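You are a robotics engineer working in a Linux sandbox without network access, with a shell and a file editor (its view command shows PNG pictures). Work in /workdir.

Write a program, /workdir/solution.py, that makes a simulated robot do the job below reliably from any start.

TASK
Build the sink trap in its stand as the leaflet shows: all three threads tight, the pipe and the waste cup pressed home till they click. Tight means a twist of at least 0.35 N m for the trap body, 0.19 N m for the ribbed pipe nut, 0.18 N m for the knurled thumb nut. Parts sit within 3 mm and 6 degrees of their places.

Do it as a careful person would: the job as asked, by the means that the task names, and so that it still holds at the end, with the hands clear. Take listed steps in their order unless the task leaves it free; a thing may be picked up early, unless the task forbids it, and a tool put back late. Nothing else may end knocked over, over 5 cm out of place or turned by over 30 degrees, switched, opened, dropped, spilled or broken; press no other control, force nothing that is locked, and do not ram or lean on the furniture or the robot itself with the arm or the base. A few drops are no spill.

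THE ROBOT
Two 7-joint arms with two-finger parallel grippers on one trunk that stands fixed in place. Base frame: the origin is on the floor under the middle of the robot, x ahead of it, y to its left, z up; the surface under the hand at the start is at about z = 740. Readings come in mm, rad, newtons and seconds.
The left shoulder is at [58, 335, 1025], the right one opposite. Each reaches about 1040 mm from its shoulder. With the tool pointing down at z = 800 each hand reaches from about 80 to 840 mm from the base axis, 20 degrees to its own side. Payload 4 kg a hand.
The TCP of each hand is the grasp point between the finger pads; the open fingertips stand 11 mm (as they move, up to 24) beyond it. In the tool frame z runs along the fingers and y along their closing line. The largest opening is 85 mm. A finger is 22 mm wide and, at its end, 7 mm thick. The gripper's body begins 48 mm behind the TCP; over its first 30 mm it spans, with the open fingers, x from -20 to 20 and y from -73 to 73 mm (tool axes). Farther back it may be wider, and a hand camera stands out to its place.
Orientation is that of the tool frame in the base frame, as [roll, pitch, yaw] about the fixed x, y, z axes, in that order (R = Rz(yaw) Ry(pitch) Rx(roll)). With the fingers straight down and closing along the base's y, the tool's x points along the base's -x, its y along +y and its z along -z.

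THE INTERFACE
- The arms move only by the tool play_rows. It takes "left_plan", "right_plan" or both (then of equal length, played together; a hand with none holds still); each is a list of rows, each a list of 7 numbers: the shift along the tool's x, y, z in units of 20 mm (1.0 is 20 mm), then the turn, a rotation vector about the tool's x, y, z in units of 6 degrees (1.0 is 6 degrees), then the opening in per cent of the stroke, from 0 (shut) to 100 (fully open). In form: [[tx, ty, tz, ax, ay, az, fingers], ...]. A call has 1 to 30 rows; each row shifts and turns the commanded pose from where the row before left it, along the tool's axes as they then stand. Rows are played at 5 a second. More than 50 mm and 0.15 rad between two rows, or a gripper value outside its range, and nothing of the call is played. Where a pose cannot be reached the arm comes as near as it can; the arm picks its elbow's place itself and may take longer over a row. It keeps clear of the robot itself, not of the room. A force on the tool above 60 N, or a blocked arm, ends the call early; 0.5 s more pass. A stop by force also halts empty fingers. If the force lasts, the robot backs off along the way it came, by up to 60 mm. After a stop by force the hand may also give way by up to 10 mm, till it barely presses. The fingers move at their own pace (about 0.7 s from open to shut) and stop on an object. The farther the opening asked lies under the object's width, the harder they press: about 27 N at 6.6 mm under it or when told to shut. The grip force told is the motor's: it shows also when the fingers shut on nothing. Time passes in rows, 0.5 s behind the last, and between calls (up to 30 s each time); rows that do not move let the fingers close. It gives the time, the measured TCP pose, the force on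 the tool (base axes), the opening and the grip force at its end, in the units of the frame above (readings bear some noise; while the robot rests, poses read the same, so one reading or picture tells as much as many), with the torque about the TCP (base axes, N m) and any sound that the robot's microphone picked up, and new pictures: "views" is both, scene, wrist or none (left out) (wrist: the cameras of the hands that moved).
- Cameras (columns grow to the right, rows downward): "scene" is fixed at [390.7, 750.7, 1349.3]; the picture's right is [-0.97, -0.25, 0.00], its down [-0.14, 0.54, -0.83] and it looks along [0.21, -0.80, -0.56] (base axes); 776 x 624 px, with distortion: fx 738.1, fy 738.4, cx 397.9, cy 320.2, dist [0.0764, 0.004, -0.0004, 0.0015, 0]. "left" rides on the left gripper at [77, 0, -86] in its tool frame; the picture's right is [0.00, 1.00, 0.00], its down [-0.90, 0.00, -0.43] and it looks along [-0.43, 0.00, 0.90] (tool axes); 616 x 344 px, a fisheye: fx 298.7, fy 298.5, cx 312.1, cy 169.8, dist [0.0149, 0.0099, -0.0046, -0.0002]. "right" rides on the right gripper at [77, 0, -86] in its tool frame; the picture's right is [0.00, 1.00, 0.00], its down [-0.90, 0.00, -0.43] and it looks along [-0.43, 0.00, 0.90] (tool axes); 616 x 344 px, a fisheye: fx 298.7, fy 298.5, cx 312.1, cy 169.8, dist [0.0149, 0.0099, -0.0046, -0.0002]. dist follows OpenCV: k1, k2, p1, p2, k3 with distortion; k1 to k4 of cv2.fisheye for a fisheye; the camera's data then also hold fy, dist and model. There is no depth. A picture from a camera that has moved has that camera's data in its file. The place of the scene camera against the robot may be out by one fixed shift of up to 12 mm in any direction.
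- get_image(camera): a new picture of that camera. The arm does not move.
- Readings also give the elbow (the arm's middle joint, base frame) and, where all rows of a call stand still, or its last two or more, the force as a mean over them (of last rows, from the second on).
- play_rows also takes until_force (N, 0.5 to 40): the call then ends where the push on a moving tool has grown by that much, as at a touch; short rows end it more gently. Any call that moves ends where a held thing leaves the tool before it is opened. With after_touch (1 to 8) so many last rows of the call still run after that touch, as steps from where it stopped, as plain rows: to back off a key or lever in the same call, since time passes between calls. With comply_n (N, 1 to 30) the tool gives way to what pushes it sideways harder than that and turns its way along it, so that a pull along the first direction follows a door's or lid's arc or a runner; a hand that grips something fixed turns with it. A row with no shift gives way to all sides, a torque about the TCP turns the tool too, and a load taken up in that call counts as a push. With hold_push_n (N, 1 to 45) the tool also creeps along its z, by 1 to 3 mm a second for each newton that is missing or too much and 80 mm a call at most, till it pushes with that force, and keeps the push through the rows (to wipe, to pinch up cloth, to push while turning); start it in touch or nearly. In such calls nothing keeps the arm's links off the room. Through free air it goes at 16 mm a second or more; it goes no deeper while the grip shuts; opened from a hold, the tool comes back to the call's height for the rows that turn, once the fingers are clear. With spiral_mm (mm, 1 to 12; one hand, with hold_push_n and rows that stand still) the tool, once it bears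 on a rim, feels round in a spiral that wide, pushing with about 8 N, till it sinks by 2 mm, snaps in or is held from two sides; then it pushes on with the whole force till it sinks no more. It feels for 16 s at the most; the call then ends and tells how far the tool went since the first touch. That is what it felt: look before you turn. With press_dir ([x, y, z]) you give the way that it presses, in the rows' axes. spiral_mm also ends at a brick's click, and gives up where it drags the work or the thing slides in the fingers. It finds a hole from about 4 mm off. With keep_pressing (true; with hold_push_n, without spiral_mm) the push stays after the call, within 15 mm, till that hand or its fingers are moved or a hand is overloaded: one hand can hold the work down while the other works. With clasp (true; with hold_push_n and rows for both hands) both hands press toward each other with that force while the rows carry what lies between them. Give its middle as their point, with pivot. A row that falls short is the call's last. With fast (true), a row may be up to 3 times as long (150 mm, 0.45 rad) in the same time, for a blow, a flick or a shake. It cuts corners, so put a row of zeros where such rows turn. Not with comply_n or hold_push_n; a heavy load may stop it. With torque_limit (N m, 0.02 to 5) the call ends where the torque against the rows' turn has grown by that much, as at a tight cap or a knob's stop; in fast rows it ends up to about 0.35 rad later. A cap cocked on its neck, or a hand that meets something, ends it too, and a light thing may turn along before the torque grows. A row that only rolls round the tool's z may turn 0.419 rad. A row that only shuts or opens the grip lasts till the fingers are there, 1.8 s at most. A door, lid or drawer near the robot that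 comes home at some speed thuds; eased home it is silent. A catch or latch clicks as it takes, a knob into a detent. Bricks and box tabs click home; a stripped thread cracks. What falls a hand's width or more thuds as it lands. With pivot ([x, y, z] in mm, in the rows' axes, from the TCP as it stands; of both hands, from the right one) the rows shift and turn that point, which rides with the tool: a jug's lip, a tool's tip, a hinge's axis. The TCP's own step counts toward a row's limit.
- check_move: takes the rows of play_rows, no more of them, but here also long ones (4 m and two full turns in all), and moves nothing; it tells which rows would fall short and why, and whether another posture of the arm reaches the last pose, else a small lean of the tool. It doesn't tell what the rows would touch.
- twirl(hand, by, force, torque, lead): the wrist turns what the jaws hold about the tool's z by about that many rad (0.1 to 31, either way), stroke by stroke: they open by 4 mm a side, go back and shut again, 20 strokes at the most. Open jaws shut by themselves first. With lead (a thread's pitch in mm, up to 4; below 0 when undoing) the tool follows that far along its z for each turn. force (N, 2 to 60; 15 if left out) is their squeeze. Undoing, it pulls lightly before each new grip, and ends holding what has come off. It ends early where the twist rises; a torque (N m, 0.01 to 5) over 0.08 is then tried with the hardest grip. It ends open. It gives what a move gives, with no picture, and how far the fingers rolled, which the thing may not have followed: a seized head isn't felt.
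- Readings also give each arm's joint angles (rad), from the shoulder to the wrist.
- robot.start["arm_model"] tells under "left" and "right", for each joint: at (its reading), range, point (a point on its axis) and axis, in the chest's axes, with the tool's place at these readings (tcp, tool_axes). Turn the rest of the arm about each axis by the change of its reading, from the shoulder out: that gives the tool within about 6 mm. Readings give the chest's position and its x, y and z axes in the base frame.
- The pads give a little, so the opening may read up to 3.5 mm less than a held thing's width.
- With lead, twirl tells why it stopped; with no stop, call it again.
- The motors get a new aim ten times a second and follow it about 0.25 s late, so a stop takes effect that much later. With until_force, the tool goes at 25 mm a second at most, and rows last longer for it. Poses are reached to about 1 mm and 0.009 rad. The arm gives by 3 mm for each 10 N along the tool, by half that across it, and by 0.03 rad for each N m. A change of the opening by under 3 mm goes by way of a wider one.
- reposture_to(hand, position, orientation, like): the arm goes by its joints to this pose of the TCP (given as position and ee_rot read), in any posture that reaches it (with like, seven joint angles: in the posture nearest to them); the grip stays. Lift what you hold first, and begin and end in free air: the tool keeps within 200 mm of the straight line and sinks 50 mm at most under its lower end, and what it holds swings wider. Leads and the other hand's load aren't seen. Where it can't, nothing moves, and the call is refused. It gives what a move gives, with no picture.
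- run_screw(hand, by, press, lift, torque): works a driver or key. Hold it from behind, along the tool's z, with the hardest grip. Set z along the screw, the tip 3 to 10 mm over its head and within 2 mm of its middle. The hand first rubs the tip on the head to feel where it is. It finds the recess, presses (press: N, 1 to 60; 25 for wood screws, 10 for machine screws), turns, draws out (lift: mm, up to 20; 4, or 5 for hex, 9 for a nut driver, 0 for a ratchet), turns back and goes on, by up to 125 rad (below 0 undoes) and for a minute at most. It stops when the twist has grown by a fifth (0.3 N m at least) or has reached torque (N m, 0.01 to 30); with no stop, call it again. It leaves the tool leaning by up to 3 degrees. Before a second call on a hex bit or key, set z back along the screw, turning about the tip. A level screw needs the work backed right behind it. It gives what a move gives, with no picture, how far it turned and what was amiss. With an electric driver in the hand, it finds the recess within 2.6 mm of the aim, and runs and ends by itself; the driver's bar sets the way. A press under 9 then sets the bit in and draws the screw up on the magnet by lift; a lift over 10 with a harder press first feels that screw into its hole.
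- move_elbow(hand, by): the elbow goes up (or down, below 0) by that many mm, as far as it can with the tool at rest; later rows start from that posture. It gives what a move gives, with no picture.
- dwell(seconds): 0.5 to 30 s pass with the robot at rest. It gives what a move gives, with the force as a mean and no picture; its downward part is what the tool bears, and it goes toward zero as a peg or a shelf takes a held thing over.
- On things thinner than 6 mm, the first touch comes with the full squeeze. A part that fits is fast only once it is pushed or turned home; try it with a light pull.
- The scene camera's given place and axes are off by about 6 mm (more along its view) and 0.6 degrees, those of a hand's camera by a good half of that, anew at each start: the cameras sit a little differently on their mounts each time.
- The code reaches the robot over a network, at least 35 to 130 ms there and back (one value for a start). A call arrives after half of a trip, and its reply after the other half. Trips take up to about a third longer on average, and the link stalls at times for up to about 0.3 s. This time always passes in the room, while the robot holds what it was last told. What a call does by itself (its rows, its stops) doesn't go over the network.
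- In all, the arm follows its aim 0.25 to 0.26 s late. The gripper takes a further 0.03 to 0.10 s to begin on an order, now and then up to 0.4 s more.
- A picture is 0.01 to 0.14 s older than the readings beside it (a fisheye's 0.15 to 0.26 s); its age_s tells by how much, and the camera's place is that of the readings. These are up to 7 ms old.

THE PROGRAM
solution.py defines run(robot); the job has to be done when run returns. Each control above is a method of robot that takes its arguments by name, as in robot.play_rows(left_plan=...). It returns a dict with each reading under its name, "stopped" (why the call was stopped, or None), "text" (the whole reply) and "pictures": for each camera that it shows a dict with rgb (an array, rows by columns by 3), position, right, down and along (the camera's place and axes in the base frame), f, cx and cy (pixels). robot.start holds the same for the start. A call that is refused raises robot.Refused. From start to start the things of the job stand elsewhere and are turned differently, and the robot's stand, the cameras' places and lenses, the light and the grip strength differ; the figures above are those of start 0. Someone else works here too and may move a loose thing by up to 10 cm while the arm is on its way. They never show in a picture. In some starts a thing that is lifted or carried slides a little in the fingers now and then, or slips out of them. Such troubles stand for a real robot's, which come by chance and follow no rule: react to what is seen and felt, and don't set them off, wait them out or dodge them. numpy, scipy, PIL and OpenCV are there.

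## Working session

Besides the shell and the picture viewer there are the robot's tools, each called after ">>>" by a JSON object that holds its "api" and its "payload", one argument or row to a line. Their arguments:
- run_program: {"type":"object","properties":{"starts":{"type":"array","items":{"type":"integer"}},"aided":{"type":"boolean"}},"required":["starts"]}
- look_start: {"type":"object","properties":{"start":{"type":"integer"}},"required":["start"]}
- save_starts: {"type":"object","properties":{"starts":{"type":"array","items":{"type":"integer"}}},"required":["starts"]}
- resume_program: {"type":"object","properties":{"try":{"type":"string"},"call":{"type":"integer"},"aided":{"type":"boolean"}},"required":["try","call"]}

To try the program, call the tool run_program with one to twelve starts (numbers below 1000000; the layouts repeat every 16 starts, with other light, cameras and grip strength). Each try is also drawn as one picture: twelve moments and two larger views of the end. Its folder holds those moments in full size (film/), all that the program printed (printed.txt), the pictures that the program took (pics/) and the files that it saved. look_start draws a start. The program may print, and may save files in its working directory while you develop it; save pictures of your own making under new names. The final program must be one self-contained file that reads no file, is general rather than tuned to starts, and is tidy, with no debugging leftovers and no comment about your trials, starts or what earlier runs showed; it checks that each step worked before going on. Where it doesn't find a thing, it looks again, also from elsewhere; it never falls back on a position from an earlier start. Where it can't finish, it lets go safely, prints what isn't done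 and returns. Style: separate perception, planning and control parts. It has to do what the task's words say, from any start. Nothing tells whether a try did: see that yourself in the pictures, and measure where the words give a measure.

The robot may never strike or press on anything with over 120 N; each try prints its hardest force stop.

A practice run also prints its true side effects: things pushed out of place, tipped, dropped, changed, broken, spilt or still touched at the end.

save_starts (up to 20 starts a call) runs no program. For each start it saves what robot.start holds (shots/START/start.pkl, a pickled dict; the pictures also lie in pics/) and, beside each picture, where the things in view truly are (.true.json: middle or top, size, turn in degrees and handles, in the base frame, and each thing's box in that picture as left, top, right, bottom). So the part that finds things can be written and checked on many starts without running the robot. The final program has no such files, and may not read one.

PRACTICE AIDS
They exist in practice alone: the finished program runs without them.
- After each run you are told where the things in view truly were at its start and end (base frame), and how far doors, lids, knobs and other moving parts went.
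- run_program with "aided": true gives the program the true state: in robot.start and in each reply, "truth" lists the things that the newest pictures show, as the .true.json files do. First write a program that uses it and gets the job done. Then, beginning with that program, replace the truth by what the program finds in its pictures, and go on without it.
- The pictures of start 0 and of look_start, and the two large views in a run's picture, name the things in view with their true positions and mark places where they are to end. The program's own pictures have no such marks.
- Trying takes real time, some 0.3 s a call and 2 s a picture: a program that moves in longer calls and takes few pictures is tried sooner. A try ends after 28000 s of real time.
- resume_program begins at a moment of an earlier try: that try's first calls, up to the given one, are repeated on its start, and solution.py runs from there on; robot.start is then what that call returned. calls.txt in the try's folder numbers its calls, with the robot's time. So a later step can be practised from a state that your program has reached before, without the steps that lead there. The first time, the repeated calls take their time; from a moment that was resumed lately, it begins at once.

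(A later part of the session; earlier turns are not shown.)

```bash
cd /workdir; cat src/g_plan.py
```

```text
# ---------------------------------------------------------------- planning: what is known

@dataclass(frozen=True)
class Grip:
    """Where a part is gripped: how high over its foot, how far behind the fingertips, how wide and off its axis."""
    height: float
    depth: float
    width: float
    aside: float = 0.0


@dataclass(frozen=True)
class Thread:
    """Turns from first touch to the end, the last degrees over which it stiffens, and twists: asked and aimed at."""
    turns: float
    pitch: float
    ramp: float
    tight: float
    limit: float

    @property
    def travel(self):
        return self.turns * self.pitch


GRIPS = {STAND: Grip(36, 10, 15.5, 34), BOWL: Grip(48, 10, 58), BOWL_SEAL: Grip(2, 4, 26), BODY: Grip(63, 5, 38),
         PIPE: Grip(60, 12, 30), PIPE_SEAL: Grip(3, 4, 18), PIPE_NUT: Grip(10, 6, 48), CUP: Grip(34.5, 7.5, 56),
         GASKET: Grip(2, 4, 26), FLANGE: Grip(13, 4, 58), THUMB_NUT: Grip(24.5, 7.5, 27.5)}
BARREL = Grip(42, 8, 56)
THREADS = {BODY: Thread(3, 2.0, 16, 0.35, 0.6), PIPE_NUT: Thread(3, 2.4, 33, 0.19, 0.42),
           THUMB_NUT: Thread(6, 1.0, 39, 0.18, 0.28)}
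FIRST_TWIST, LAST_TWIST = 45, 320
SEATED_WITHIN = {BOWL: 6, BODY: 2.2, PIPE_NUT: 6.5, FLANGE: 2.5, THUMB_NUT: 5}
SNAPS = (PIPE, CUP)
SEATS = {STAND: 0, BOWL: 20, BOWL_SEAL: 70, BODY: 74, PIPE: 118.5, PIPE_SEAL: 142, PIPE_NUT: 133, CUP: 180,
         GASKET: 220, FLANGE: 213, THUMB_NUT: 216}
GOES_ON = {BOWL: STAND, BOWL_SEAL: BOWL, BODY: BOWL, PIPE: BODY, PIPE_SEAL: PIPE, PIPE_NUT: PIPE, CUP: PIPE,
           GASKET: CUP, FLANGE: CUP, THUMB_NUT: FLANGE}


class Arm:
    """One arm: where its hand is, how far it is open and what it carries."""

    def __init__(self, name, side):
        self.name, self.side, self.mount = name, side, Mount()
        self.shoulder = np.array([58.0, 335.0 * side, 1025.0])
        self.home = Pose(np.array([390.0, 385.0 * side, 1020.0]), 175.0 * side)
        self.pose, self.opening, self.asked = self.home, 85.0, 85.0
        self.part = self.hold = None

    def outward(self, point):
        return heading(bearing(point - self.shoulder))

    def twist(self, pose):
        """How far the wrist is wound; 180 is the middle of its range."""
        return self.side * (pose.yaw - bearing(pose.p - self.shoulder))

    def stretch(self, pose):
        return np.linalg.norm(pose.backed(309.5).p - self.shoulder)

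    def reaches(self, pose, spare=0):
        return 262 + spare <= self.stretch(pose) <= 724 - spare and 30 <= self.twist(pose) <= 325

    def pose_at(self, point, R):
        return Pose.of(point, R, bearing(point - self.shoulder) + 180 * self.side)

    def above(self, point, twist=180):
        return Pose(np.array(point, float), bearing(point - self.shoulder) + twist * self.side)

    def drawn_in(self, pose):
        """The pose, brought towards the shoulder till it is in reach."""
        while self.stretch(pose) > 722 and np.linalg.norm((pose.p - self.shoulder)[:2]) > 300:
            pose = pose.moved(-3 * self.outward(pose.p))
        return pose


@cache
def hand_points(opening):
    wrist = [heading(np.arange(0, 360, 30)) * 48 - UP * z for z in range(170, 370, 30)]
    return np.vstack([*(block.skin(8) for block in finger_blocks(opening)[::4]),
                      *(block.skin(18) for block in finger_blocks(opening) + HAND_BLOCKS), *wrist])


class World:
    """The room, the parts as last seen, those already built up, and the arms."""

    def __init__(self):
        self.left, self.right = self.arms = Arm("left", 1), Arm("right", -1)
        self.room, self.places, self.built = None, {}, []
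        self.site = None

    def others(self, *parts):
        return [(part, place) for part, place in self.places.items() if part not in parts]

    def other(self, arm):
        return self.left if arm is self.right else self.right

    def shift_tower(self, part, place):
        """Takes in a new sighting of a built part: all that is built goes with it."""
        shift = (place.p - self.places[part].p) * (1, 1, 0)
        self.places.update({other: self.places[other].moved(shift) for other in self.built})
        self.places[part] = replace(self.places[part], R=turn(UP * place.yaw))

    def seat(self, part):
        """Where the part belongs, over the one that it goes on."""
        below = self.places[GOES_ON[part]]
        return Place(np.array([*below.at(GOES_ON[part].height)[:2], self.places[STAND].p[2] + SEATS[part]]))

    def top(self):
        return max(part.highest(self.places[part]) for part in self.built)

    def clearance(self, arm, pose, opening, ignore=(), now=False, ground=True):
        """The least distance from the hand in that pose to the room and the parts.

        With `now`, what it carries and the other hand count too.
        """
        if self.room is None:
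            return 100.0
        points = hand_points(round(opening))
        if now and arm.part:
            points = np.vstack([points, from_frame(arm.hold, arm.part.skin)])
        points = from_frame(pose, points)
        gaps = [self.room.distance(points).min(), self.headroom(points) if ground else 100]
        low, high = points.min(0), points.max(0)
        for part, place in self.others(*ignore):
            middle, reach = part.middle(place), part.span + 40
            if (middle > low - reach).all() and (middle < high + reach).all():
                gaps.append(part.distance(place, points[((points - middle) ** 2).sum(1) < reach ** 2]).min(initial=40))
        if now:
            other = self.other(arm)
            local = into_frame(other.pose, points)
            close = local[(np.abs(local - (0, 0, -170)) < (140, 140, 240)).all(1)]
            gaps += [block.distance(close).min(initial=40) for block in finger_blocks(other.opening) + HAND_BLOCKS]
        return min(gaps)

    def headroom(self, points):
        return (points[:, 2] - self.room.ground(points)).min()


def cheapest(options, penalty, accept=None):
    """The best of (cost, option) pairs. The dearer penalty is only worked out as needed; None rules one out."""
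    queue = [(cost, k, False, option) for k, (cost, option) in enumerate(options)]
    heapq.heapify(queue)
    while queue:
        cost, k, priced, option = heapq.heappop(queue)
        if priced and (accept is None or accept(option)):
            return option
        extra = None if priced else penalty(option)
        if extra is not None:
            heapq.heappush(queue, (cost + extra, k, True, option))
    return None


def crowding(gap, least=2.0):
    """The penalty for passing this close to something."""
    return None if gap < least else 3 * max(0.0, 14 - gap)


def awkwardness(arm, pose):
    lean = np.array([*pose.lean, 0])
    in_line = abs(lean @ arm.outward(pose.p)) if np.linalg.norm(lean) > 32 else 0
    return (0.3 * np.linalg.norm(lean) + 0.3 * in_line + abs(arm.twist(pose) - 180) / 25
            + max(0, arm.stretch(pose) - 640) / 12)


def detour(arm, pose):
    """The cost of getting there from where the hand is; the first part of the way counts most."""
    return np.sqrt(effort(arm.pose, pose.at_height(arm.pose.p[2]))) / 3


# ---------------------------------------------------------------- planning: paths

def route(world, arm, goal):
    """Poses that lead to the goal clear of everything: straight if possible, else up, over or round."""
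    start, opening = arm.pose, max(arm.opening, arm.asked)

    def gap(pose):
        return world.clearance(arm, pose, opening, now=True)

    def lifted(pose, z):
        return arm.drawn_in(pose.at_height(max(z, pose.p[2])))

    ends = [(start.p, gap(start)), (goal.p, gap(goal))]

    def shortfall(stops):
        worst = 0.0
        for a, b in zip([start, *stops], stops):
            for share in np.linspace(0, 1, int(effort(a, b) / 22) + 2)[1:]:
                pose = a.towards(b, share)
                wanted = min(22, *(own - 2 + 0.2 * np.linalg.norm(pose.p - end) for end, own in ends))
                worst = max(worst, wanted - gap(pose), arm.stretch(pose) - 730, 255 - arm.stretch(pose))
                if worst > 15:
                    return None
        return 60 * worst

    ways = [[goal]]
    for z in (860, 900, 950, 1000, 1050, 1100):
        up, over = lifted(start, z), lifted(goal, z)
        ways += [[up, goal], [over, goal], [up, over, goal]]
        for x, y in ((340, 150), (430, 250), (560, 280), (680, 150)):
            aside = lifted(replace(start.towards(goal, 0.5), p=np.array([x, y * arm.side, z], float)), z)
            ways += [[aside, goal], [up, aside, over, goal]]
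    ways = [[b for a, b in zip([start, *way], way) if effort(a, b) > 1 or b is goal] for way in ways]
    way = cheapest([(sum(effort(a, b) + 40 for a, b in zip([start, *way], way)), way) for way in ways], shortfall)
    if way is None:
        raise Trouble(f"no clear path for the {arm.name} hand")
    return way


def effort(a, b):
    """The length of a move, a degree counting as much as six millimetres."""
    return max(np.linalg.norm(b.p - a.p), 6 * (abs(b.yaw - a.yaw) + np.linalg.norm(np.subtract(b.lean, a.lean))))


# ---------------------------------------------------------------- planning: grasps and places to set down

@dataclass(frozen=True)
class Grasp:
    """`slant` is the angle between the fingers and the part's axis; `opening` is that before the grip."""
    arm: Arm
    part: Part
    pose: Pose
    hold: Place
    slant: float
    opening: float
    width: float


def closing_lines(place):
    if 50 < place.tilt < 130:
        level = unit(np.cross(place.axis, UP))
        return [side * turn(place.axis * roll) @ level for side in (1, -1) for roll in signed(0, 10, 20)]
    lines = heading(np.arange(0, 360, 15))
    return unit(lines - np.outer(lines @ place.axis, place.axis))


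def grasps(arm, part, place, slants, lines=None, grip=None):
    """All grasps of the part that the arm reaches, each with a first cost."""
    grip = grip or (BARREL if part is BODY and place.tilt > 50 else GRIPS[part])
    full = 2 * part.radius if part.is_seal else grip.width + 1
    openings = (42,) if part is STAND else (min(85, full + 16), full + 8)
    shorts = (0, 1.2, 2.4) if part.is_seal else (0, 2.5) if place.tilt < 50 else (0, 2.5, 5)
    for line, slant in itertools.product(closing_lines(place) if lines is None else lines, slants):
        along = turn(line * slant) @ -place.axis
        if angle_between(along, -UP) > 56:
            continue
        for opening, short in itertools.product(openings, shorts):
            point = place.at(grip.height) + line * grip.aside
            point = point - along * (finger_reach(grip.width) - grip.depth + short)
            pose = arm.pose_at(point, np.array([np.cross(line, along), line, along]).T)
            if arm.reaches(pose) and arm.reaches(pose.backed(45)):
                cost = awkwardness(arm, pose) + detour(arm, pose) + 4 * short + (6 if opening < openings[0] else 0)
                yield cost, Grasp(arm, part, pose, relative_to(pose, place), abs(slant), opening, grip.width)


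def grasp_penalty(world, grasp):
    arm, part, pose = grasp.arm, grasp.part, grasp.pose
    tips = min(world.headroom(from_frame(pose, hand_points(round(w)))) for w in (grasp.width, grasp.opening))
    if tips < (0.3 if part.is_seal else 1.2):
        return None
    own = part.distance(world.places[part], from_frame(pose, hand_points(round(grasp.opening)))).min()
    gap = min(world.clearance(arm, pose.backed(back), grasp.opening, [part], ground=False) for back in (0, 25, 55))
    return None if own < 1.5 else crowding(gap)


def signed(*angles):
    return sorted({sign * angle for angle in angles for sign in (1, -1)})


def placing_poses(arm, hold, tilt, yaws):
    """Orientations of the hand in which the held part stands at that tilt."""
    now = FINGERS_DOWN @ hold.axis
    wanted = min((turn([0, sign * tilt, 0]) @ UP for sign in (1, -1)), key=lambda axis: -axis @ now)
    return [turn(UP * yaw) @ swing(now, wanted) @ FINGERS_DOWN for yaw in yaws]


def pose_for(arm, hold, R, foot):
    return arm.pose_at(foot - R @ hold.p, R)


def plan_building(world, arm, part, hold):
    """The pose in which the arm holds the part on its seat."""
    def penalty(pose):
        rise = world.top() + 30 - world.seat(part).p[2]
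        if not (arm.reaches(pose) and arm.reaches(pose.moved(UP * rise))):
            return None
        return crowding(min(world.clearance(arm, pose.moved(UP * up), 75, world.built) for up in (8, rise)))

    poses = [pose_for(arm, hold, R, world.seat(part).p) for R in placing_poses(arm, hold, 0, range(0, 360, 15))]
    return cheapest([(abs(arm.twist(pose) - 180) / 10 + detour(arm, pose), pose) for pose in poses], penalty)


def plan_direct_grasp(world, part, accept):
    """A grasp with which the part can go straight onto the trap."""
    place = world.places[part]
    if place.tilt > 50:
        return None
    options = [(cost + 2 * grasp.slant, grasp)
               for arm in world.arms for cost, grasp in grasps(arm, part, place, signed(0, 3, 6, 9, 13, 18))]
    return cheapest(options, lambda grasp: grasp_penalty(world, grasp),
                    lambda grasp: plan_building(world, grasp.arm, part, grasp.hold) and accept(grasp.arm, grasp.pose))


def plan_moving_grasp(world, part, accept):
    """A grasp with which the part can be set down better: upright, or from upside down at least lying."""
    place = world.places[part]
    slants = signed(0, 3, 6, 10, 15, 20, 26, 32, 38, 45, 52, 70, 80, 90, 100, 110, 128, 135, 142)
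    options = []
    for arm in world.arms:
        for cost, grasp in grasps(arm, part, place, slants):
            if grasp.slant < 55:
                options.append((cost + 0.7 * grasp.slant, grasp))
            elif place.tilt > 50:
                options.append((cost + 200, grasp))

    def can_set_down(grasp):
        return accept(grasp.arm, grasp.pose) and plan_setting_down(world, grasp.arm, part, grasp.hold, accept)

    return cheapest(options, lambda grasp: grasp_penalty(world, grasp), can_set_down)


def free_spots(world, arm, part):
    """Flat spots with room around them, within easy reach and out of the way of the building."""
    room, spots = world.room, table_grid((310, -380), (680, 400), 20.0, 800).reshape(-1, 3)
    around = room.ground(spots[:, None] + heading(np.arange(0, 360, 20)) * (part.span + 8))
    good = (np.ptp(around, axis=1) == 0) & (around[:, 0] == room.ground(spots)) & room.on_table(spots, 80)
    good &= ~in_the_way(world.site, spots, part.span + 25)
    good &= np.abs(np.linalg.norm((spots - arm.shoulder)[:, :2], axis=1) - 500) < 170
    gaps = np.min([np.linalg.norm((spots - other.middle(place))[:, :2], axis=1) - other.span
                   for other, place in world.others(part)], 0) - part.span
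    now = arm.pose.p if arm.part else world.places[part].p
    costs = np.linalg.norm((spots - now)[:, :2], axis=1) / 40 + np.maximum(70 - gaps, 0) / 2
    return sorted(zip(costs[good & (gaps > 20)], spots[good & (gaps > 20)]), key=lambda pair: pair[0])[:12]


def plan_setting_down(world, arm, part, hold, accept):
    """The pose in which the held part touches down on a free spot; the stand goes to the site."""
    tilt = 0 if angle_between(hold.axis, -UP) < 62 else LYING.get(part, 90)
    if part is STAND:
        now = bearing(placing_poses(arm, hold, 0, [0])[0] @ hold.R[:, 0])
        spots, yaws = [(0, world.site.p)], (90 - now, 270 - now)
    else:
        spots, yaws = free_spots(world, arm, part), range(0, 360, 30)
    options = []
    for (cost, spot), R in itertools.product(spots, placing_poses(arm, hold, tilt, yaws)):
        place = world.room.rest(part, R @ hold.R, spot)
        pose = pose_for(arm, hold, R, place.p)
        if arm.reaches(pose) and arm.reaches(pose.moved(UP * 50)):
            in_line = abs(place.axis @ arm.outward(spot))
            options.append((cost + awkwardness(arm, pose) + detour(arm, pose) + 15 * in_line, pose))

    def penalty(pose):
        if world.headroom(from_frame(pose, hand_points(round(GRIPS[part].width)))) < 1:
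            return None
        opening = 42 if part is STAND else min(85, 2 * part.radius + 14)
        return crowding(min(world.clearance(arm, pose.backed(back), opening, [part], ground=False) for back in (0, 50)))

    return cheapest(options, penalty, lambda pose: accept(arm, pose))


def centred(hold, planned, part):
    """A part's place in the hand once the fingers have pushed it to their middle."""
    height = GRIPS[part].height
    return Place(hold.p + (0, (planned.at(height) - hold.at(height))[1], 0), planned.R)


# ---------------------------------------------------------------- planning: where to look from

def viewing_pose(world, arm, target, twist, height, ahead=0, aside=0):
    """A free pose over the target, which then lies so far towards the camera and to its side."""
    pose = arm.above(target + UP * height, twist)
    pose = arm.drawn_in(pose.moved(-pose.R @ [ahead, aside, 0]))
    while world.clearance(arm, pose, 85, now=True) < 14 and pose.p[2] < 1090:
        pose = arm.drawn_in(pose.moved(UP * 15))
    return pose


def calibration_poses(world, arm, target):
    return [viewing_pose(world, arm, target, *spec) for spec in
            [(290, 110, 0, 30), (235, 60, 50, -30), (180, 30), (180, 55, 55), (125, 110, -10, -30), (70, 45)]]


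def searching_poses(world, arm, target):
    twist = np.clip(arm.twist(arm.pose), 90, 270)
    return [viewing_pose(world, arm, target, twist + more, 150, -25) for more in (-45, 45)]


def inspecting_pose(world, arm):
    top = np.array([*world.places[world.built[-1]].p[:2], world.top()])
    return viewing_pose(world, arm, top, np.clip(arm.twist(arm.pose), 110, 250), 48, 35)


def outlet_pose(world, arm):
    """Over the trap, with the camera on the outlet's side as far as the wrist allows."""
    body = world.places[BODY]
    twist = np.clip(arm.twist(arm.pose_at(body.p, turn(UP * (body.yaw + 180)) @ FINGERS_DOWN)), 50, 310)
    return viewing_pose(world, arm, np.array([*body.p[:2], world.top()]), twist, 48, 10)


# ---------------------------------------------------------------- planning: the site

def in_the_way(site, points, radius):
    """Whether things there would hinder the work at the site or the hand that holds it from the side."""
    back, aside, _ = np.moveaxis(into_frame(site, points), -1, 0)
    return (np.hypot(back, aside) < 100 + radius) | (np.hypot(back - np.clip(back, 0, 330), aside) < 68 + radius)


def plan_site(world):
    """Where to build: level, in reach of both hands and with few parts to clear away.

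    The site's x axis points to the side from which the left hand holds the trap. Returns it and those parts.
    """
    room, stand, options = world.room, world.places[STAND], []
    tried = [room.rest(STAND, turn(UP * 90), spot) for spot in table_grid((380, -120), (610, 121), 15.0, 0).reshape(-1, 3)]
    for place in tried + ([stand] if stand.tilt < 1 else []):
        under = room.ground(from_frame(place, table_grid((-80, -70), (81, 71), 5.0, 0)))
        if under.max() > place.p[2] + 1 or under[7:-7, 5:-5].min() < place.p[2] - 1 or under.max() == room.RIB_Z:
            continue
        if not all(arm.reaches(arm.above(place.at(320))) for arm in world.arms):
            continue
        gaps = {part: STAND.distance(place, from_frame(where, part.skin)).min() for part, where in world.others(STAND)}
        if any(gaps[part] < 25 for part in gaps if part.is_seal):
            continue
        for side in (95, 105, 115, 125):
            site = Place(place.p, turn(UP * side))
            if all(world.left.reaches(holding_pose(site, part).backed(back), 10)
                   for part in (BOWL, CUP) for back in (0, 80)):
                blocking = [part for part, where in world.others(STAND) if not part.is_seal and (
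                    gaps[part] < 18 or part not in (BOWL, BODY) and in_the_way(site, part.middle(where), part.span))]
                cost = 100 * len(blocking) + np.hypot(place.p[0] - 530, place.p[1]) / 2 + abs(side - 110) / 2
                options.append((cost + (0 if place is stand else 70), site, blocking))
    if not options:
        raise Trouble("there is no room to build")
    return min(options, key=lambda option: option[0])[1:]


def holding_pose(site, part):
    """The left hand lying on its side, camera on top, round the bowl's collar or the cup's."""
    pitch, height, short = (82, 62, 6) if part is BOWL else (88, 206, 8)
    return Pose(site.at(height), site.yaw, tuple(-site.R[:2, 0] * pitch)).backed(short)
```

```bash
cd /workdir; cat src/h_control.py; cat dev/hooks.py dev/ed.py dev/build.sh dev/tr.sh
```

```text
# ---------------------------------------------------------------- control

def row_between(a, b, opening):
    spin = Rotation.from_matrix(a.R.T @ b.R).as_rotvec(degrees=True)
    return [float(value) for value in (*into_frame(a, b.p) / 20, *spin / 6, min(opening / 0.85, 100))]


def rows_through(poses, opening):
    return [row_between(a, b, opening) for a, b in zip(poses, poses[1:])]


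def evenly(a, b, count):
    return [a.towards(b, share) for share in np.linspace(0, 1, max(int(np.ceil(count)), 1) + 1)]


def eased(start, stops):
    """Poses a row apart through the stops, slower near each."""
    poses = [start]
    for a, b in zip([start, *stops], stops):
        t = np.linspace(0, 1, int(effort(a, b) / 38) + 2)[1:]
        poses += [a.towards(b, share) for share in (t + 3 * t ** 2 - 2 * t ** 3) / 2]
    return poses


class Rig:
    """Drives the arms, and keeps what the world knows of them up to date."""
    ELBOW_UP = [0, 0.1, 0, 1.9, 0, 1.1, 0]

    def __init__(self, robot, world):
        self.robot, self.world, self.reply, self.sounds = robot, world, robot.start, []
        for arm in world.arms:
            arm.pose = arm.above(self.read(arm, "position"), 180 - self.wrist_angle(arm))
        self.note(robot.start)

    def read(self, arm, name):
        return np.array(self.reply[f"{arm.name}_{name}"], float)

    def wrist_angle(self, arm):
        return np.degrees(self.read(arm, "joint angles")[6])

    def note(self, reply):
        before = [self.wrist_angle(arm) for arm in self.world.arms]
        self.reply = {**self.reply, **reply, "pictures": None}
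        self.sounds += [line for line in reply["text"].splitlines() if line.startswith("heard")]
        for arm, angle in zip(self.world.arms, before):
            R = Rotation.from_euler("xyz", self.read(arm, "ee_rot")).as_matrix()
            rolled = arm.side * (angle - self.wrist_angle(arm))
            arm.pose = Pose.of(self.read(arm, "position"), R, arm.pose.yaw + rolled)
            arm.opening = float(self.read(arm, "opening"))
        return reply

    def heard(self, sound):
        """Whether that sound has come since this was last asked."""
        count = len(self.sounds)
        self.sounds = [line for line in self.sounds if sound not in line]
        return len(self.sounds) < count

    def play(self, plans, **options):
        """Plays each arm's rows. Returns whether one of the options' limits stopped them."""
        count = max(len(rows) for rows in plans.values())
        plans = {f"{arm.name}_plan": rows + [[0.0] * 6 + rows[-1][6:]] * (count - len(rows))
                 for arm, rows in plans.items()}
        for first in range(0, count, 30):
            stopped = self.note(self.robot.play_rows(
                **{name: rows[first:first + 30] for name, rows in plans.items()}, **options))["stopped"] or ""
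            for arm in self.world.arms:
                if arm.part and ("left the tool" in stopped or arm.opening < GRIPS[arm.part].width / 3):
                    name, arm.part = arm.part.name, None
                    raise Trouble(f"the {name} left the fingers")
            if stopped and "asked" not in stopped:
                raise Trouble(f"a move was stopped: {stopped}")
            if stopped:
                return True
        return False

    def follow(self, ways, still=0):
        """Moves arms through their lists of poses, and rests for so many rows."""
        paths = {arm: eased(arm.pose, way) for arm, way in ways.items()}
        self.play({arm: rows_through(path + path[-1:] * still, arm.asked) for arm, path in paths.items()})

    def move(self, arm, *way, still=0):
        self.follow({arm: way}, still)

    def travel(self, goals, still=0):
        """Takes arms to their goals by clear paths."""
        for _ in range(3):
            self.follow({arm: route(self.world, arm, goal) for arm, goal in goals.items()}, still)
            for arm in goals:
                self.raise_elbow(arm)
            goals = {arm: goal for arm, goal in goals.items() if effort(arm.pose, goal) > 12}
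            if not goals:
                return
            trace("  travel fell short", [(arm.name, arm.pose, goal) for arm, goal in goals.items()])  #dev
        raise Trouble("a hand did not get to its goal")

    def raise_elbow(self, arm):
        """Keeps the elbow from swinging out to the wall or down to the table."""
        line = unit(arm.pose.backed(309.5).p - arm.shoulder)
        elbow = self.read(arm, "elbow") - arm.shoulder
        elbow, up = elbow - line * (elbow @ line), unit(UP - line * line[2])
        top = up * np.linalg.norm(elbow)
        if np.linalg.norm(top - elbow) > 170:
            trace("  elbow", arm.name, self.read(arm, "elbow"), top - elbow)  #dev
            self.note(self.robot.move_elbow(hand=arm.name, by=float(min(top[2] - elbow[2], 300))))

    def unwind(self, arm):
        """Takes the arm to its home in a plain posture."""
        orientation = Rotation.from_matrix(arm.home.R).as_euler("xyz").tolist()
        try:
            self.note(self.robot.reposture_to(
                hand=arm.name, position=arm.home.p.tolist(), orientation=orientation, like=self.ELBOW_UP))
            arm.pose = arm.pose_at(arm.pose.p, arm.pose.R)
        except self.robot.Refused:
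            self.travel({arm: arm.home})

    def can_reach(self, arm, pose):
        if np.linalg.norm(pose.lean) < 25:
            return True
        over = arm.drawn_in(pose.backed(45).at_height(max(pose.p[2], 900)))
        rows = rows_through(evenly(arm.pose, over, 10) + evenly(over, pose, 3)[1:], arm.asked)
        return "fall short" not in self.robot.check_move(**{f"{arm.name}_plan": rows})["text"]

    def align(self, arm, goal, within=0.45):
        """Brings the hand to a pose close by, to a fraction of a millimetre."""
        for gain in (1.0, 0.8, 0.7, 0.6):
            if np.linalg.norm((goal.p - arm.pose.p) * (1, 1, 0.6)) > within or effort(arm.pose, goal) > 4:
                self.move(arm, arm.pose.towards(goal, gain), still=1)

    def feel(self, arm, goal, force, step):
        """Moves in steps of so many mm till it meets that force. Returns whether it did."""
        path = evenly(arm.pose, goal, effort(arm.pose, goal) / step)
        return self.play({arm: rows_through(path, arm.asked)}, until_force=force)

    def fingers(self, arm, opening):
        arm.asked = opening
        self.play({arm: [row_between(arm.pose, arm.pose, opening)]})

    def squash(self, arm, widths):
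        """Closes through these openings, drawing back so that the fingertips stay level, then shuts."""
        poses = [arm.pose.backed(finger_reach(width) - finger_reach(widths[0])) for width in widths]
        self.play({arm: [row_between(a, b, width) for a, b, width in zip(poses[:1] + poses, poses, widths)]})
        self.fingers(arm, 0)

    def roll(self, arm, angle, pace, **options):
        """Turns the hand clockwise by `pace` degrees a row. Returns how far it turned, and whether it met a limit."""
        start = arm.pose
        path = evenly(start, replace(start, yaw=start.yaw - angle), abs(angle) / pace)
        stopped = self.play({arm: rows_through(path, arm.asked)}, **options)
        return start.yaw - arm.pose.yaw, stopped

    def wait(self, seconds):
        self.note(self.robot.dwell(seconds=seconds))

    def look(self, arm):
        picture = self.note(self.robot.get_image(camera=arm.name))["pictures"][arm.name]
        return View(picture, arm.mount, arm.pose, arm.opening)

    def look_from(self, goals):
        self.travel(goals, still=2)
        return [self.look(arm) for arm in goals]


# ======== development hooks
import pickle, os, time, traceback, copyreg
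np.set_printoptions(precision=1, suppress=True, linewidth=250)
TRUE_NAMES = {STAND: 'trap stand', BOWL: 'trap bowl', BOWL_SEAL: 'bowl seal', BODY: 'trap body', PIPE: 'inlet pipe', PIPE_SEAL: 'pipe seal',
              PIPE_NUT: 'ribbed pipe nut', CUP: 'waste cup', GASKET: 'sink gasket', FLANGE: 'steel waste flange', THUMB_NUT: 'knurled thumb nut'}
class DEV: rig = None; truth = {}; pics = 0; calls = 0; out = None; n = 0; live = False
Pose.__repr__ = lambda s: 'P(%s y%.0f l%s)' % (s.p, s.yaw, np.array(s.lean).round())
Place.__repr__ = lambda s: 'L(%s t%.1f y%.0f)' % (s.p, s.tilt, s.yaw)
Sighting.__repr__ = lambda s: '%s a%.0f s%.2f e%.2f' % (s.place, s.area, s.share, s.edges)
def trace(*a):
    if DEV.live: print('%4.0f #%d' % (DEV.rig.reply['time'] if DEV.rig else 0, DEV.calls), *a, file=DEV.out, flush=True)
    elif os.environ.get('TRACE'): print(*a)
def truly(part):
    t = DEV.truth.get(TRUE_NAMES[part])
    return '' if not t else 'T(%.0f %.0f z%.0f-%.0f t%d y%.0f)' % (*true_middle(part)[:2], *t['foot_top_z'], t['tilt'], t['yaw'])
def true_middle(part):
    t = DEV.truth[TRUE_NAMES[part]]; c = np.array(t['centre'], float)
    return c - heading(t['yaw']) * 10.5 if part is BODY else c
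def report(tag, *parts):
    w = DEV.rig.world
    for part in parts:
        pl = w.places.get(part) or next((carried_by(a.pose, a.hold) for a in w.arms if a.part is part), None)
        err = part.middle(pl) - true_middle(part) if pl and TRUE_NAMES[part] in DEV.truth else ''
        trace('  >', tag, part.name, pl, 'err', err, truly(part))
def part_named(n): return next(p for p in (*PARTS, DRYING_BOARD) if p.name == n)
def plain(x):
    if isinstance(x, Part): return ('part', x.name)
    if isinstance(x, View): return ('view', x.number, x.mount.error, plain(Place(x.tool.p, x.tool.R)), x.opening, x.camera_name)
    if isinstance(x, Place): return ('place', x.p, x.R)
    if isinstance(x, Pose): return ('pose', x.p, x.yaw, x.lean)
    if isinstance(x, Room): return ('room', x.middle, plain(x.leaflet))
    if isinstance(x, (list, tuple)): return [plain(y) for y in x]
    if isinstance(x, dict): return [[plain(k), plain(v)] for k, v in x.items()]
    if isinstance(x, Arm): return ('arm', x.name, plain(x.pose), x.opening, x.asked, plain(x.part), plain(x.hold))
    if isinstance(x, World): return ('world', plain(x.arms), plain(x.room), plain(x.places), plain(x.built), plain(x.site))
    if callable(x) or isinstance(x, Grasp): return None
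    return x
def record(kind, **k):
    with open('log.pkl', 'ab') as f: pickle.dump(dict(kind=kind, call=DEV.calls, truth=dict(DEV.truth), **k), f)
def logged(name):
    f = globals()[name]
    def g(*a):
        if not DEV.live: return f(*a)
        args = plain(a); out = None
        try: out = f(*a); return out
        finally: record(name, args=args, out=plain(out))
    globals()[name] = g
for name in [n for n in globals() if n.startswith(('find_', 'plan_site', 'plan_direct', 'plan_moving', 'fit_mount')) and n not in ('find_alike', 'find_leaflet', 'find_held_seal')]: logged(name)
_note, _look, _run = Rig.note, Rig.look, run
def note(s, reply):
    DEV.rig = s
    for t in reply.get('truth') or []: DEV.truth[t['name']] = t
    ex = [l[:200] for l in reply['text'].split('\n') if not l.startswith(('left_', 'right_', 'chest', 'time')) and 'joints allow' not in l and 'was asked' not in l and 'amount asked' not in l and l != 'taken']
    r = _note(s, reply)
    if ex and DEV.calls: trace('  !', ex)
    return r
def look(s, arm):
    v = _look(s, arm); v.number = DEV.pics; v.camera_name = arm.name; DEV.pics += 1
    record('picture', number=v.number, png=cv2.imencode('.png', v.rgb)[1], data=dict(position=v.given.p, right=v.given.R[:, 0], down=v.given.R[:, 1], along=v.given.R[:, 2], f=v.focal[0], fy=v.focal[1], cx=v.centre[0], cy=v.centre[1], dist=v.dist))
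    return v
class Counting:
    def __init__(s, r): s.r = r
    def __getattr__(s, n):
        a = getattr(s.r, n)
        if n in ('start', 'Refused'): return a
        def g(**k):
            DEV.calls += 1
            return a(**k)
        return g
def run(robot):
    DEV.live = True; DEV.out = open('trace.txt', 'w')
    import builtins; say = builtins.print
    globals()['print'] = lambda *a, **k: (say(*a, **k), None if 'file' in k else trace('PRINT', *a))
    try: _run(Counting(robot))
    except Exception:
        trace(traceback.format_exc()); say(traceback.format_exc()[-600:]); record('crash', args=plain([DEV.rig.world]))
    import resource; say('time', DEV.rig.reply['time'], 'cpu', round(time.process_time()), 'calls', DEV.calls, 'pics', DEV.pics, 'MB', resource.getrusage(0).ru_maxrss // 1000)
Rig.note, Rig.look = note, look
def sub(path,a,b,n=1):
    path='/workdir/src/'+{'a':'a_head','c':'c_geom','d':'d_parts','e':'e_view','f':'f_find','g':'g_plan','h':'h_control','i':'i_job'}[path]+'.py' if len(path)==1 else path
    s=open(path).read(); assert a in s,(path,a); open(path,'w').write(s.replace(a,b) if n==0 else s.replace(a,b,n))
def func(path,name,new):
    """replace a top-level function (or method, by indent of new) by new text"""
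    import re
    path='/workdir/src/'+{'a':'a_head','c':'c_geom','d':'d_parts','e':'e_view','f':'f_find','g':'g_plan','h':'h_control','i':'i_job'}[path]+'.py'
    L=open(path).read().split('\n'); ks=[k for k,l in enumerate(L) if re.match(r'\s*(def|class) %s[(:]'%name,l)]; assert len(ks)==1,(name,ks)
    k=ks[0]; ind=len(L[k])-len(L[k].lstrip()); j=k+1
    while j<len(L) and (not L[j].strip() or len(L[j])-len(L[j].lstrip())>ind): j+=1
    while not L[j-1].strip(): j-=1
    if not new:
        while j<len(L) and not L[j].strip(): j+=1
    L[k:j]=new.strip('\n').split('\n') if new else []
    open(path,'w').write('\n'.join(L))
cd /workdir
cat src/[a-z]_*.py dev/hooks.py > lib.py
cat src/[a-z]_*.py | grep -v '#dev$' > final.py
if [ "$1" = final ]; then cp final.py solution.py; else cp lib.py solution.py; fi
python3 -c "import lib, final"
# tr.sh run from to [pattern]
awk -v a=${2:-0} -v b=${3:-99999} '($1+0>=a && $1+0<=b) || $1 !~ /^[0-9]+$/' /workdir/runs/$1/trace.txt | grep -v "'taken'" | grep -vE "> (put on|lined up|tamped|released) (stand|bowl L|trap body L.*z8[12].-88|inlet pipe L.*z8[56].-9[34]|waste cup L.*z92.-9[67])" | grep -E "${4:-.}" | sed -E 's/([0-9]\.[0-9])[0-9]{3,}/\1/g; s/  +/ /g; s/\[ /[/g; s/ \]/]/g' | cut -c1-${W:-190}
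```

```bash
cd /workdir; cat src/i_job.py
```

```text
# ---------------------------------------------------------------- the job: looking

def survey(rig, shift=0.0):
    """Pictures of the whole table from both hands."""
    views = []
    for x, y, z, yaw, lean in [(650, 130, 1025, 170, 22), (650, 330, 1025, 170, 22), (450, 330, 1050, 45, 0),
                               (430, 120, 1050, 5, 0)]:
        views += rig.look_from({arm: Pose(np.array([x - shift, (y + shift) * arm.side, z - shift / 3]),
                                          (yaw + shift / 2) * arm.side, (lean, 0)) for arm in rig.world.arms})
    go_home(rig, *rig.world.arms)
    return views


def locate(rig, parts, views=None):
    """Looks for these parts in the pictures, then over the whole table, then again from other places."""
    world = rig.world
    for part in parts:
        world.places.pop(part, None)
    for shift in ([None] if views else []) + [0, 45]:
        missing = [part for part in parts if part not in world.places]
        if missing:
            seen = views if shift is None else survey(rig, shift)
            world.places.update(find_parts(seen, world.room, missing, world.others()))
    report("located", *parts)  #dev


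def calibrate(rig):
    """Each hand looks at a seal from all round, which tells how its camera really sits."""
    world = rig.world
    targets = {world.left: BOWL_SEAL, world.right: GASKET}
    for _ in range(3):
        locate(rig, [seal for seal in targets.values() if seal not in world.places])
        poses = {arm: calibration_poses(world, arm, world.places[seal].p)
                 for arm, seal in targets.items() if seal in world.places}
        views = [view for goals in zip(*poses.values()) for view in rig.look_from(dict(zip(poses, goals)))]
        for arm in poses:
            seal = targets[arm]
            place = fit_mount([view for view in views if view.mount is arm.mount], world.room, seal,
                              world.places.pop(seal), world.others())
            if place:
                world.places[targets.pop(arm)] = place
        if not targets:
            return
    raise Trouble("the cameras could not be set")


def take_stock(rig):
    world = rig.world
    for arm in world.arms:
        rig.unwind(arm)
    views = survey(rig)
    world.room = find_room(views)
    locate(rig, PARTS, views)
    calibrate(rig)
    world.room = refit_room(views, world.room)


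def look_at_tower(rig, arm, pose, part):
    """Finds that built part exactly, seen from the pose; a held part is found in the hand as well."""
    world = rig.world
    for yaw in (0, 50, -50):
        turned = pose.turned(yaw, world.places[part].p)
        if yaw and not arm.reaches(turned):
            continue
        view, = rig.look_from({arm: arm.drawn_in(turned)})
        others = world.others(part)
        if arm.part:
            arm.hold = find_in_hand(view, arm.part, arm.hold) or arm.hold
            others.append((arm.part, carried_by(arm.pose, arm.hold)))
        place = find_upright(view, part, world.places[part], others)
        if place:
            world.shift_tower(part, place)
            report("tower", part)  #dev
            return view
    raise Trouble(f"the {part.name} is not where it was built")


# ---------------------------------------------------------------- the job: taking and setting down

def go_home(rig, *arms):
    away = {arm: arm.home for arm in arms if effort(arm.pose, arm.home) > 15}
    if away:
        rig.travel(away)


def pick_up(rig, part, planner):
    """Looks at the part from close by and lifts it. Returns the arm, or None if the planner has no grasp."""
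    world = rig.world
    for _ in range(5):
        if part not in world.places:
            locate(rig, [part])
        if part not in world.places:
            raise Trouble(f"the {part.name} is nowhere to be seen")
        grasp = planner(world, part, rig.can_reach)
        trace("grasp", part.name, grasp and (grasp.arm.name, grasp.pose, grasp.slant, grasp.opening))  #dev
        if grasp is None:
            return None
        arm = grasp.arm
        go_home(rig, world.other(arm))
        arm.asked = grasp.opening
        views = [rig.look_from({arm: arm.drawn_in(grasp.pose.backed(back))})[0] for back in (110, 45)]
        place = find_again(views, world.room, part, world.places[part], world.others(part))
        if place is None:
            poses = searching_poses(world, arm, world.places[part].p)
            locate(rig, [part], [rig.look_from({arm: pose})[0] for pose in poses])
            continue
        world.places[part] = place
        report("close", part)  #dev
        grasp = planner(world, part, rig.can_reach)
        if grasp and grasp.arm is arm and effort(arm.pose, grasp.pose.backed(45)) < 200:
            take(rig, grasp)
            return arm
    raise Trouble(f"the {part.name} does not stay where it is seen")


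def reach_in(rig, arm, pose, distance):
    """Comes to a pose along the fingers, and backs off if anything is in the way."""
    rig.align(arm, pose.backed(distance), within=1.0)
    if rig.feel(arm, pose, force=5, step=4):
        rig.move(arm, pose.backed(distance))
        raise Trouble(f"the {arm.name} hand met something")
    rig.align(arm, pose, within=0.6)


def take(rig, grasp):
    world, arm, part = rig.world, grasp.arm, grasp.part
    arm.asked = grasp.opening
    if part.is_seal:
        widths = np.linspace(2 * part.radius, grasp.width + 3, 6)
        reach_in(rig, arm, grasp.pose.backed(finger_reach(widths[0]) - finger_reach(grasp.width)), 45)
        rig.squash(arm, widths)
    else:
        reach_in(rig, arm, grasp.pose, 45)
        rig.fingers(arm, 0)
    trace("  gripped", part.name, arm.opening, rig.read(arm, "finger_force"), arm.pose.p - grasp.pose.p, rig.read(arm, "force"))  #dev
    if abs(arm.opening - grasp.width) > (9 if part.is_seal else 4):
        let_go(rig, arm, grasp.opening)
        raise Trouble(f"the {part.name} was not gripped well")
    arm.part, arm.hold = part, centred(relative_to(arm.pose, world.places.pop(part)), grasp.hold, part)
    rig.move(arm, arm.drawn_in(arm.pose.moved(UP * 35)))
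    report("lifted", part)  #dev


def let_go(rig, arm, opening, back=50):
    arm.part = None
    rig.fingers(arm, min(opening, 85))
    rig.move(arm, arm.drawn_in(arm.pose.backed(back)))


def set_down(rig, arm):
    """Sets the held part down on the table, feeling for it."""
    world, part = rig.world, arm.part
    for height in (35, 8):
        pose = plan_setting_down(world, arm, part, arm.hold, rig.can_reach)
        trace("set down", part.name, pose)  #dev
        if pose is None:
            raise Trouble(f"there is no place for the {part.name}")
        rig.travel({arm: pose.moved(UP * height)}, still=2)
        if height > 10:
            arm.hold = find_in_hand(rig.look(arm), part, arm.hold) or arm.hold
    rig.feel(arm, pose.moved(-UP * 12), force=3, step=1.5)
    place = carried_by(arm.pose, arm.hold)
    trace("  touched", arm.pose.p - pose.p)  #dev
    world.places[part] = world.room.rest(part, place.R, part.middle(place))
    let_go(rig, arm, 42 if part is STAND else max(arm.opening, 2 * part.radius * part.is_seal) + 14)
    report("set down", part)  #dev


def shift_part(rig, part):
    go_home(rig, *rig.world.arms)
    arm = pick_up(rig, part, plan_moving_grasp)
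    if arm is None:
        raise Trouble(f"the {part.name} cannot be gripped where it lies")
    set_down(rig, arm)
    return arm


def fetch(rig, part):
    """Gets the part into a hand so that it can be built in, turning it up or bringing it nearer first if need be."""
    for _ in range(5):
        arm = pick_up(rig, part, plan_direct_grasp)
        if arm:
            return arm
        shift_part(rig, part)
    raise Trouble(f"the {part.name} does not come upright")


def set_up_stand(rig):
    """Clears a site that both hands reach, and puts the stand there."""
    world = rig.world
    if STAND not in world.places:
        locate(rig, [STAND])
    if STAND not in world.places:
        raise Trouble("the stand is nowhere to be seen")
    world.site, blocking = plan_site(world)
    trace("site", world.site.p, world.site.yaw, [part.name for part in blocking])  #dev
    for part in blocking:
        shift_part(rig, part)
    if not np.allclose(world.site.p, world.places[STAND].p):
        shift_part(rig, STAND)
    stand = world.places[STAND]
    world.places[STAND] = world.room.rest(STAND, turn(UP * stand.yaw), stand.p)
    world.built.append(STAND)


# ---------------------------------------------------------------- the job: putting a part on the trap

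def line_up(rig, arm, offset=(0, 0, 0)):
    """Brings the held part just over the trap, on its axis. Returns the pose in which it would be seated."""
    world, part = rig.world, arm.part
    for looked in (False, True):
        pose = plan_building(world, arm, part, arm.hold)
        if pose is None:
            raise Trouble(f"the {part.name} cannot be built in as it is held")
        over = pose.moved(UP * (world.top() - world.seat(part).p[2]))
        if not looked:
            look_at_tower(rig, arm, over.moved(UP * 25 + heading(pose.yaw) * 55), GOES_ON[part])
    rig.move(arm, over.moved(UP * 25 + offset), over.moved(UP * 7 + offset))
    rig.align(arm, over.moved(UP * 7 + offset))
    report("lined up", part, GOES_ON[part])  #dev
    return pose.moved(offset)


def insert(rig, arm):
    """Lowers the held part till it rests on its seat or thread; one that snaps is pressed till it clicks."""
    world, part = rig.world, arm.part
    rest = THREADS[part].travel if part in THREADS else 0
    for offset in [0 * UP, 0 * UP, *(1.5 * heading(np.array([0, 180, 90, 270])))]:
        seated = line_up(rig, arm, offset)
        over = arm.pose
        rig.heard("snap")
        rig.feel(arm, seated.moved(UP * (rest - 6)), force=4, step=2)
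        trace("  first touch", arm.pose.p - seated.p, rig.read(arm, "force"), rig.sounds)  #dev
        if part in SNAPS and arm.pose.p[2] - seated.p[2] < 9:
            rig.feel(arm, arm.pose.moved(-UP * 12), force=9, step=1)
        gap = arm.pose.p[2] - seated.p[2] - rest
        trace("  inserted", part.name, "gap %.1f" % gap, rig.read(arm, "force"), rig.sounds)  #dev
        if rig.heard("snap") if part in SNAPS else gap < SEATED_WITHIN[part]:
            world.places[part] = replace(world.seat(part), R=turn(UP * carried_by(arm.pose, arm.hold).yaw)).moved(UP * rest)
            let_go(rig, arm, arm.opening + 16, back=over.p[2] - arm.pose.p[2] + 20)
            return
        rig.move(arm, over.moved(UP * 10))
    raise Trouble(f"the {part.name} does not go in")


def lay_seal(rig, arm):
    """Lets the squeezed seal spring round over its place, then brings it home with the fingertips."""
    world, part = rig.world, arm.part
    line_up(rig, arm)
    seat, rim = world.seat(part), world.top() if part is not GASKET else world.seat(part).p[2] + 3
    width = 2 * part.radius - 1
    rig.align(arm, arm.pose.at_height(rim + 1 + finger_reach(arm.opening)))
    arm.part = None
    rig.fingers(arm, width)
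    rig.wait(1)
    rig.fingers(arm, width + 12)
    report("released", part, GOES_ON[part])  #dev
    world.places[part] = seat
    middle = Pose(np.array([*seat.p[:2], world.top() + 35]), arm.pose.yaw)
    rig.move(arm, arm.pose.at_height(middle.p[2]))
    for yaw in (0, 90 if arm.twist(middle) < 180 else -90)[:1 if part is PIPE_SEAL else 2]:
        pose = replace(middle, yaw=middle.yaw + yaw * arm.side)
        if part is GASKET:
            centre_gasket(rig, arm, pose, seat)
        else:
            tamp(rig, arm, pose, part, seat)
        report("tamped", part, GOES_ON[part])  #dev


def tamp(rig, arm, pose, seal, seat):
    """Slides the fingertips down beside the tube that the seal is on."""
    arm.asked = 32.5 if seal is PIPE_SEAL else 50.0
    reach, top = finger_reach(arm.asked), rig.world.top()
    rig.align(arm, pose.at_height(top + 8 + reach))
    rig.feel(arm, pose.at_height(seat.p[2] + seal.height - 3 + reach), force=6, step=2)
    trace("  tamp", seal.name, arm.pose.p[2] - reach - seat.p[2] - seal.height, rig.read(arm, "force"), arm.opening)  #dev
    rig.move(arm, pose)


def centre_gasket(rig, arm, pose, seat):
    """Closes the fingers round the cup's rim, which pushes the gasket flush with it."""
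    arm.asked = 74
    rig.align(arm, pose, within=1.0)
    reach_in(rig, arm, pose.at_height(seat.p[2] - 4 + finger_reach(58)), 20)
    rig.fingers(arm, 56.5)
    rig.fingers(arm, 74)
    rig.move(arm, pose)


def put_on(rig, part):
    world = rig.world
    arm = next((arm for arm in world.arms if arm.part is part), None) or fetch(rig, part)
    if part.is_seal:
        lay_seal(rig, arm)
    else:
        insert(rig, arm)
    world.built.append(part)
    report("put on", part, GOES_ON[part])  #dev
    view = look_at_tower(rig, arm, inspecting_pose(world, arm), GOES_ON[part] if part.is_seal else part)
    find_seated(view, part, world.places[part], world.others(part))


# ---------------------------------------------------------------- the job: threads

def hold_tower(rig, part):
    """The left hand takes hold of the bowl or the cup from the side, so that it cannot turn."""
    world, arm = rig.world, rig.world.left
    pose = holding_pose(Place(np.array([*world.places[part].p[:2], world.places[STAND].p[2]]), world.site.R), part)
    go_home(rig, world.right)
    arm.asked = 85.0
    rig.travel({arm: pose.backed(80).at_height(max(pose.p[2] + 10, 900))})
    rig.travel({arm: pose.backed(80)})
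    trace("  holder", rig.read(arm, "joint angles"), rig.read(arm, "elbow"))  #dev
    rig.move(arm, pose.backed(50))
    reach_in(rig, arm, pose, 50)
    rig.fingers(arm, 0)
    trace("  holding", arm.opening, rig.read(arm, "force"))  #dev
    if abs(arm.opening - GRIPS[part].width) > 3.5:
        raise Trouble(f"the {part.name} is not held well")


def release_tower(rig):
    arm = rig.world.left
    let_go(rig, arm, 85, back=80)
    rig.travel({arm: arm.pose.at_height(max(arm.pose.p[2], 900))})
    go_home(rig, arm)


def grip_built(rig, arm, part, grip, yaw):
    """Grips a part of the trap from above."""
    world = rig.world
    pose = Pose(world.places[part].at(grip.height - grip.depth + finger_reach(grip.width)), yaw)
    rise = world.top() + 12 + finger_reach(grip.width) - pose.p[2]
    arm.asked = grip.width + 16
    rig.travel({arm: pose.backed(rise)})
    reach_in(rig, arm, pose, rise)
    shut_on(rig, arm, grip)
    return rise


def shut_on(rig, arm, grip):
    rig.fingers(arm, 0)
    trace("  shut", arm.opening, rig.read(arm, "finger_force"), rig.read(arm, "force"), rig.read(arm, "moment"), rig.sounds)  #dev
    if abs(arm.opening - grip.width) > 3.5:
        raise Trouble("the part to be turned is not between the fingers")


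def wind_back(rig, arm, part, grip):
    """Opens, turns back to the start of a stroke and grips again."""
    start = arm.above([*rig.world.places[part].p[:2], arm.pose.p[2]], FIRST_TWIST)
    rig.fingers(arm, grip.width + 13)
    rig.roll(arm, arm.pose.yaw - start.yaw, pace=22)
    rig.align(arm, start, within=0.6)
    shut_on(rig, arm, grip)


def stroke(rig, arm, part, angle, pace, limit):
    """One clockwise stroke with a light push. Returns how far it went, and whether the twist reached the limit."""
    world, thread = rig.world, THREADS[part]
    angle = min(angle, LAST_TWIST - arm.twist(arm.pose), rig.wrist_angle(arm) + 160)
    height = arm.pose.p[2]  #dev
    turned, stiff = rig.roll(arm, angle, pace, hold_push_n=3, torque_limit=limit)
    place = world.places[part].turned(turn(-UP * turned), world.places[part].p)
    world.places[part] = place.moved(UP * max(-thread.pitch * turned / 360, world.seat(part).p[2] - place.p[2]))
    trace("  stroke %.0f/%.0f" % (turned, angle), stiff, "dz %.1f" % (arm.pose.p[2] - height), rig.read(arm, "force"), rig.read(arm, "moment"), arm.opening, rig.sounds, truly(part))  #dev
    return turned, stiff


def tighten(rig, part):
    """The left hand holds the trap while the right one screws the part down till it is tight."""
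    world, arm, thread, grip = rig.world, rig.world.right, THREADS[part], GRIPS[part]
    hold_tower(rig, CUP if part is THUMB_NUT else BOWL)
    look_at_tower(rig, arm, inspecting_pose(world, arm), part)
    rise = grip_built(rig, arm, part, grip, arm.above(world.places[part].p, FIRST_TWIST).yaw)
    to_go, stiff = thread.turns * 360 - thread.ramp - 25, False
    while to_go > 10 and not stiff:
        if arm.twist(arm.pose) > LAST_TWIST - 30:
            wind_back(rig, arm, part, grip)
        turned, stiff = stroke(rig, arm, part, to_go, 12, 0.7 * thread.tight)
        to_go -= turned
    if part is BODY:
        let_go(rig, arm, grip.width + 16, back=rise)
        look_at_tower(rig, arm, inspecting_pose(world, arm), part)
        first = arm.above(world.places[part].p, FIRST_TWIST).yaw
        grip = BARREL
        rise = grip_built(rig, arm, part, grip, first - (first - world.places[part].yaw) % 180)
    for _ in range(4):
        if part is not BODY and (stiff or arm.twist(arm.pose) > LAST_TWIST - 90):
            wind_back(rig, arm, part, grip)
        turned, stiff = stroke(rig, arm, part, 90, 3, thread.limit)
        if stiff:
            break
    let_go(rig, arm, grip.width + 16, back=rise + 10)
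    release_tower(rig)
    if not stiff:
        raise Trouble(f"the {part.name} does not come tight")
    world.places[part] = replace(world.places[part], p=world.seat(part).p)


def aim_outlet(rig):
    """Turns the trap in its stand till the outlet lies along it, as the leaflet shows."""
    world, arm = rig.world, rig.world.right
    for _ in range(4):
        pose = outlet_pose(world, arm)
        view = look_at_tower(rig, arm, pose, BODY)
        stand = find_upright(view, STAND, world.places[STAND], world.others(STAND)) or world.places[STAND]
        world.places[STAND] = replace(world.places[STAND], R=stand.R)
        error = wrap(world.places[BODY].yaw - stand.yaw, 180)
        trace("outlet off by %.1f" % error, truly(BODY), truly(STAND))  #dev
        if abs(error) < 2.5:
            return
        top = world.built[-1]
        rise = grip_built(rig, arm, top, GRIPS[top], arm.above(stand.p, 180 - error / 2).yaw)
        turned, _ = rig.roll(arm, error, pace=6)
        let_go(rig, arm, GRIPS[top].width + 16, back=rise + 10)
        world.places[BODY] = world.places[BODY].turned(turn(-UP * turned), world.places[BODY].p)
    raise Trouble("the outlet does not stay along the stand")


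def press_tower(rig):
    """Presses on the finished trap, which takes both snaps home and tells its height."""
    world, arm = rig.world, rig.world.right
    look_at_tower(rig, arm, inspecting_pose(world, arm), THUMB_NUT)
    arm.asked = 6.0
    top = arm.above(world.places[THUMB_NUT].at(THUMB_NUT.height + finger_reach(arm.asked)))
    rig.travel({arm: top.backed(14)})
    rig.feel(arm, top.backed(-8), force=9, step=1)
    gap = arm.pose.p[2] - top.p[2]
    trace("pressed %.1f" % gap, rig.read(arm, "force"), rig.sounds)  #dev
    rig.move(arm, top.backed(30))
    arm.asked = 85.0
    if gap > 3:
        raise Trouble("the trap stands higher than it should")


# ---------------------------------------------------------------- the job

def steps():
    """The leaflet's steps: what each is to achieve, the function that does it, and its arguments."""
    yield "find the parts", take_stock, ()
    yield "set up the stand", set_up_stand, ()
    for part in PARTS[1:]:
        yield f"put on the {part.name}", put_on, (part,)
        if part in THREADS:
            yield f"tighten the {part.name}", tighten, (part,)
        if part in (BODY, THUMB_NUT):
            yield "turn the outlet along the stand", aim_outlet, ()
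    yield "press the snaps home", press_tower, ()


def recover(rig):
    """Frees hands that grip the trap and takes the empty ones clear, so that a step can be tried again."""
    world = rig.world
    rig.wait(2)
    for arm in (world.right, world.left):
        if arm.part is None:
            let_go(rig, arm, arm.opening + 16, back=70 if effort(arm.pose, arm.home) > 15 else 0)
            go_home(rig, arm)


def run(robot):
    rig = Rig(robot, World())
    todo = list(steps())
    for aim, step, arguments in todo[:]:
        for _ in range(4):
            try:
                trace("==", aim)  #dev
                step(rig, *arguments)
                break
            except Trouble as trouble:
                print(f"While trying to {aim}: {trouble}.")
                recover(rig)
        else:
            break
        todo.pop(0)
    go_home(rig, *rig.world.arms)
    print("Not done: " + "; ".join(aim for aim, _, _ in todo) if todo else "The trap is built.")
```

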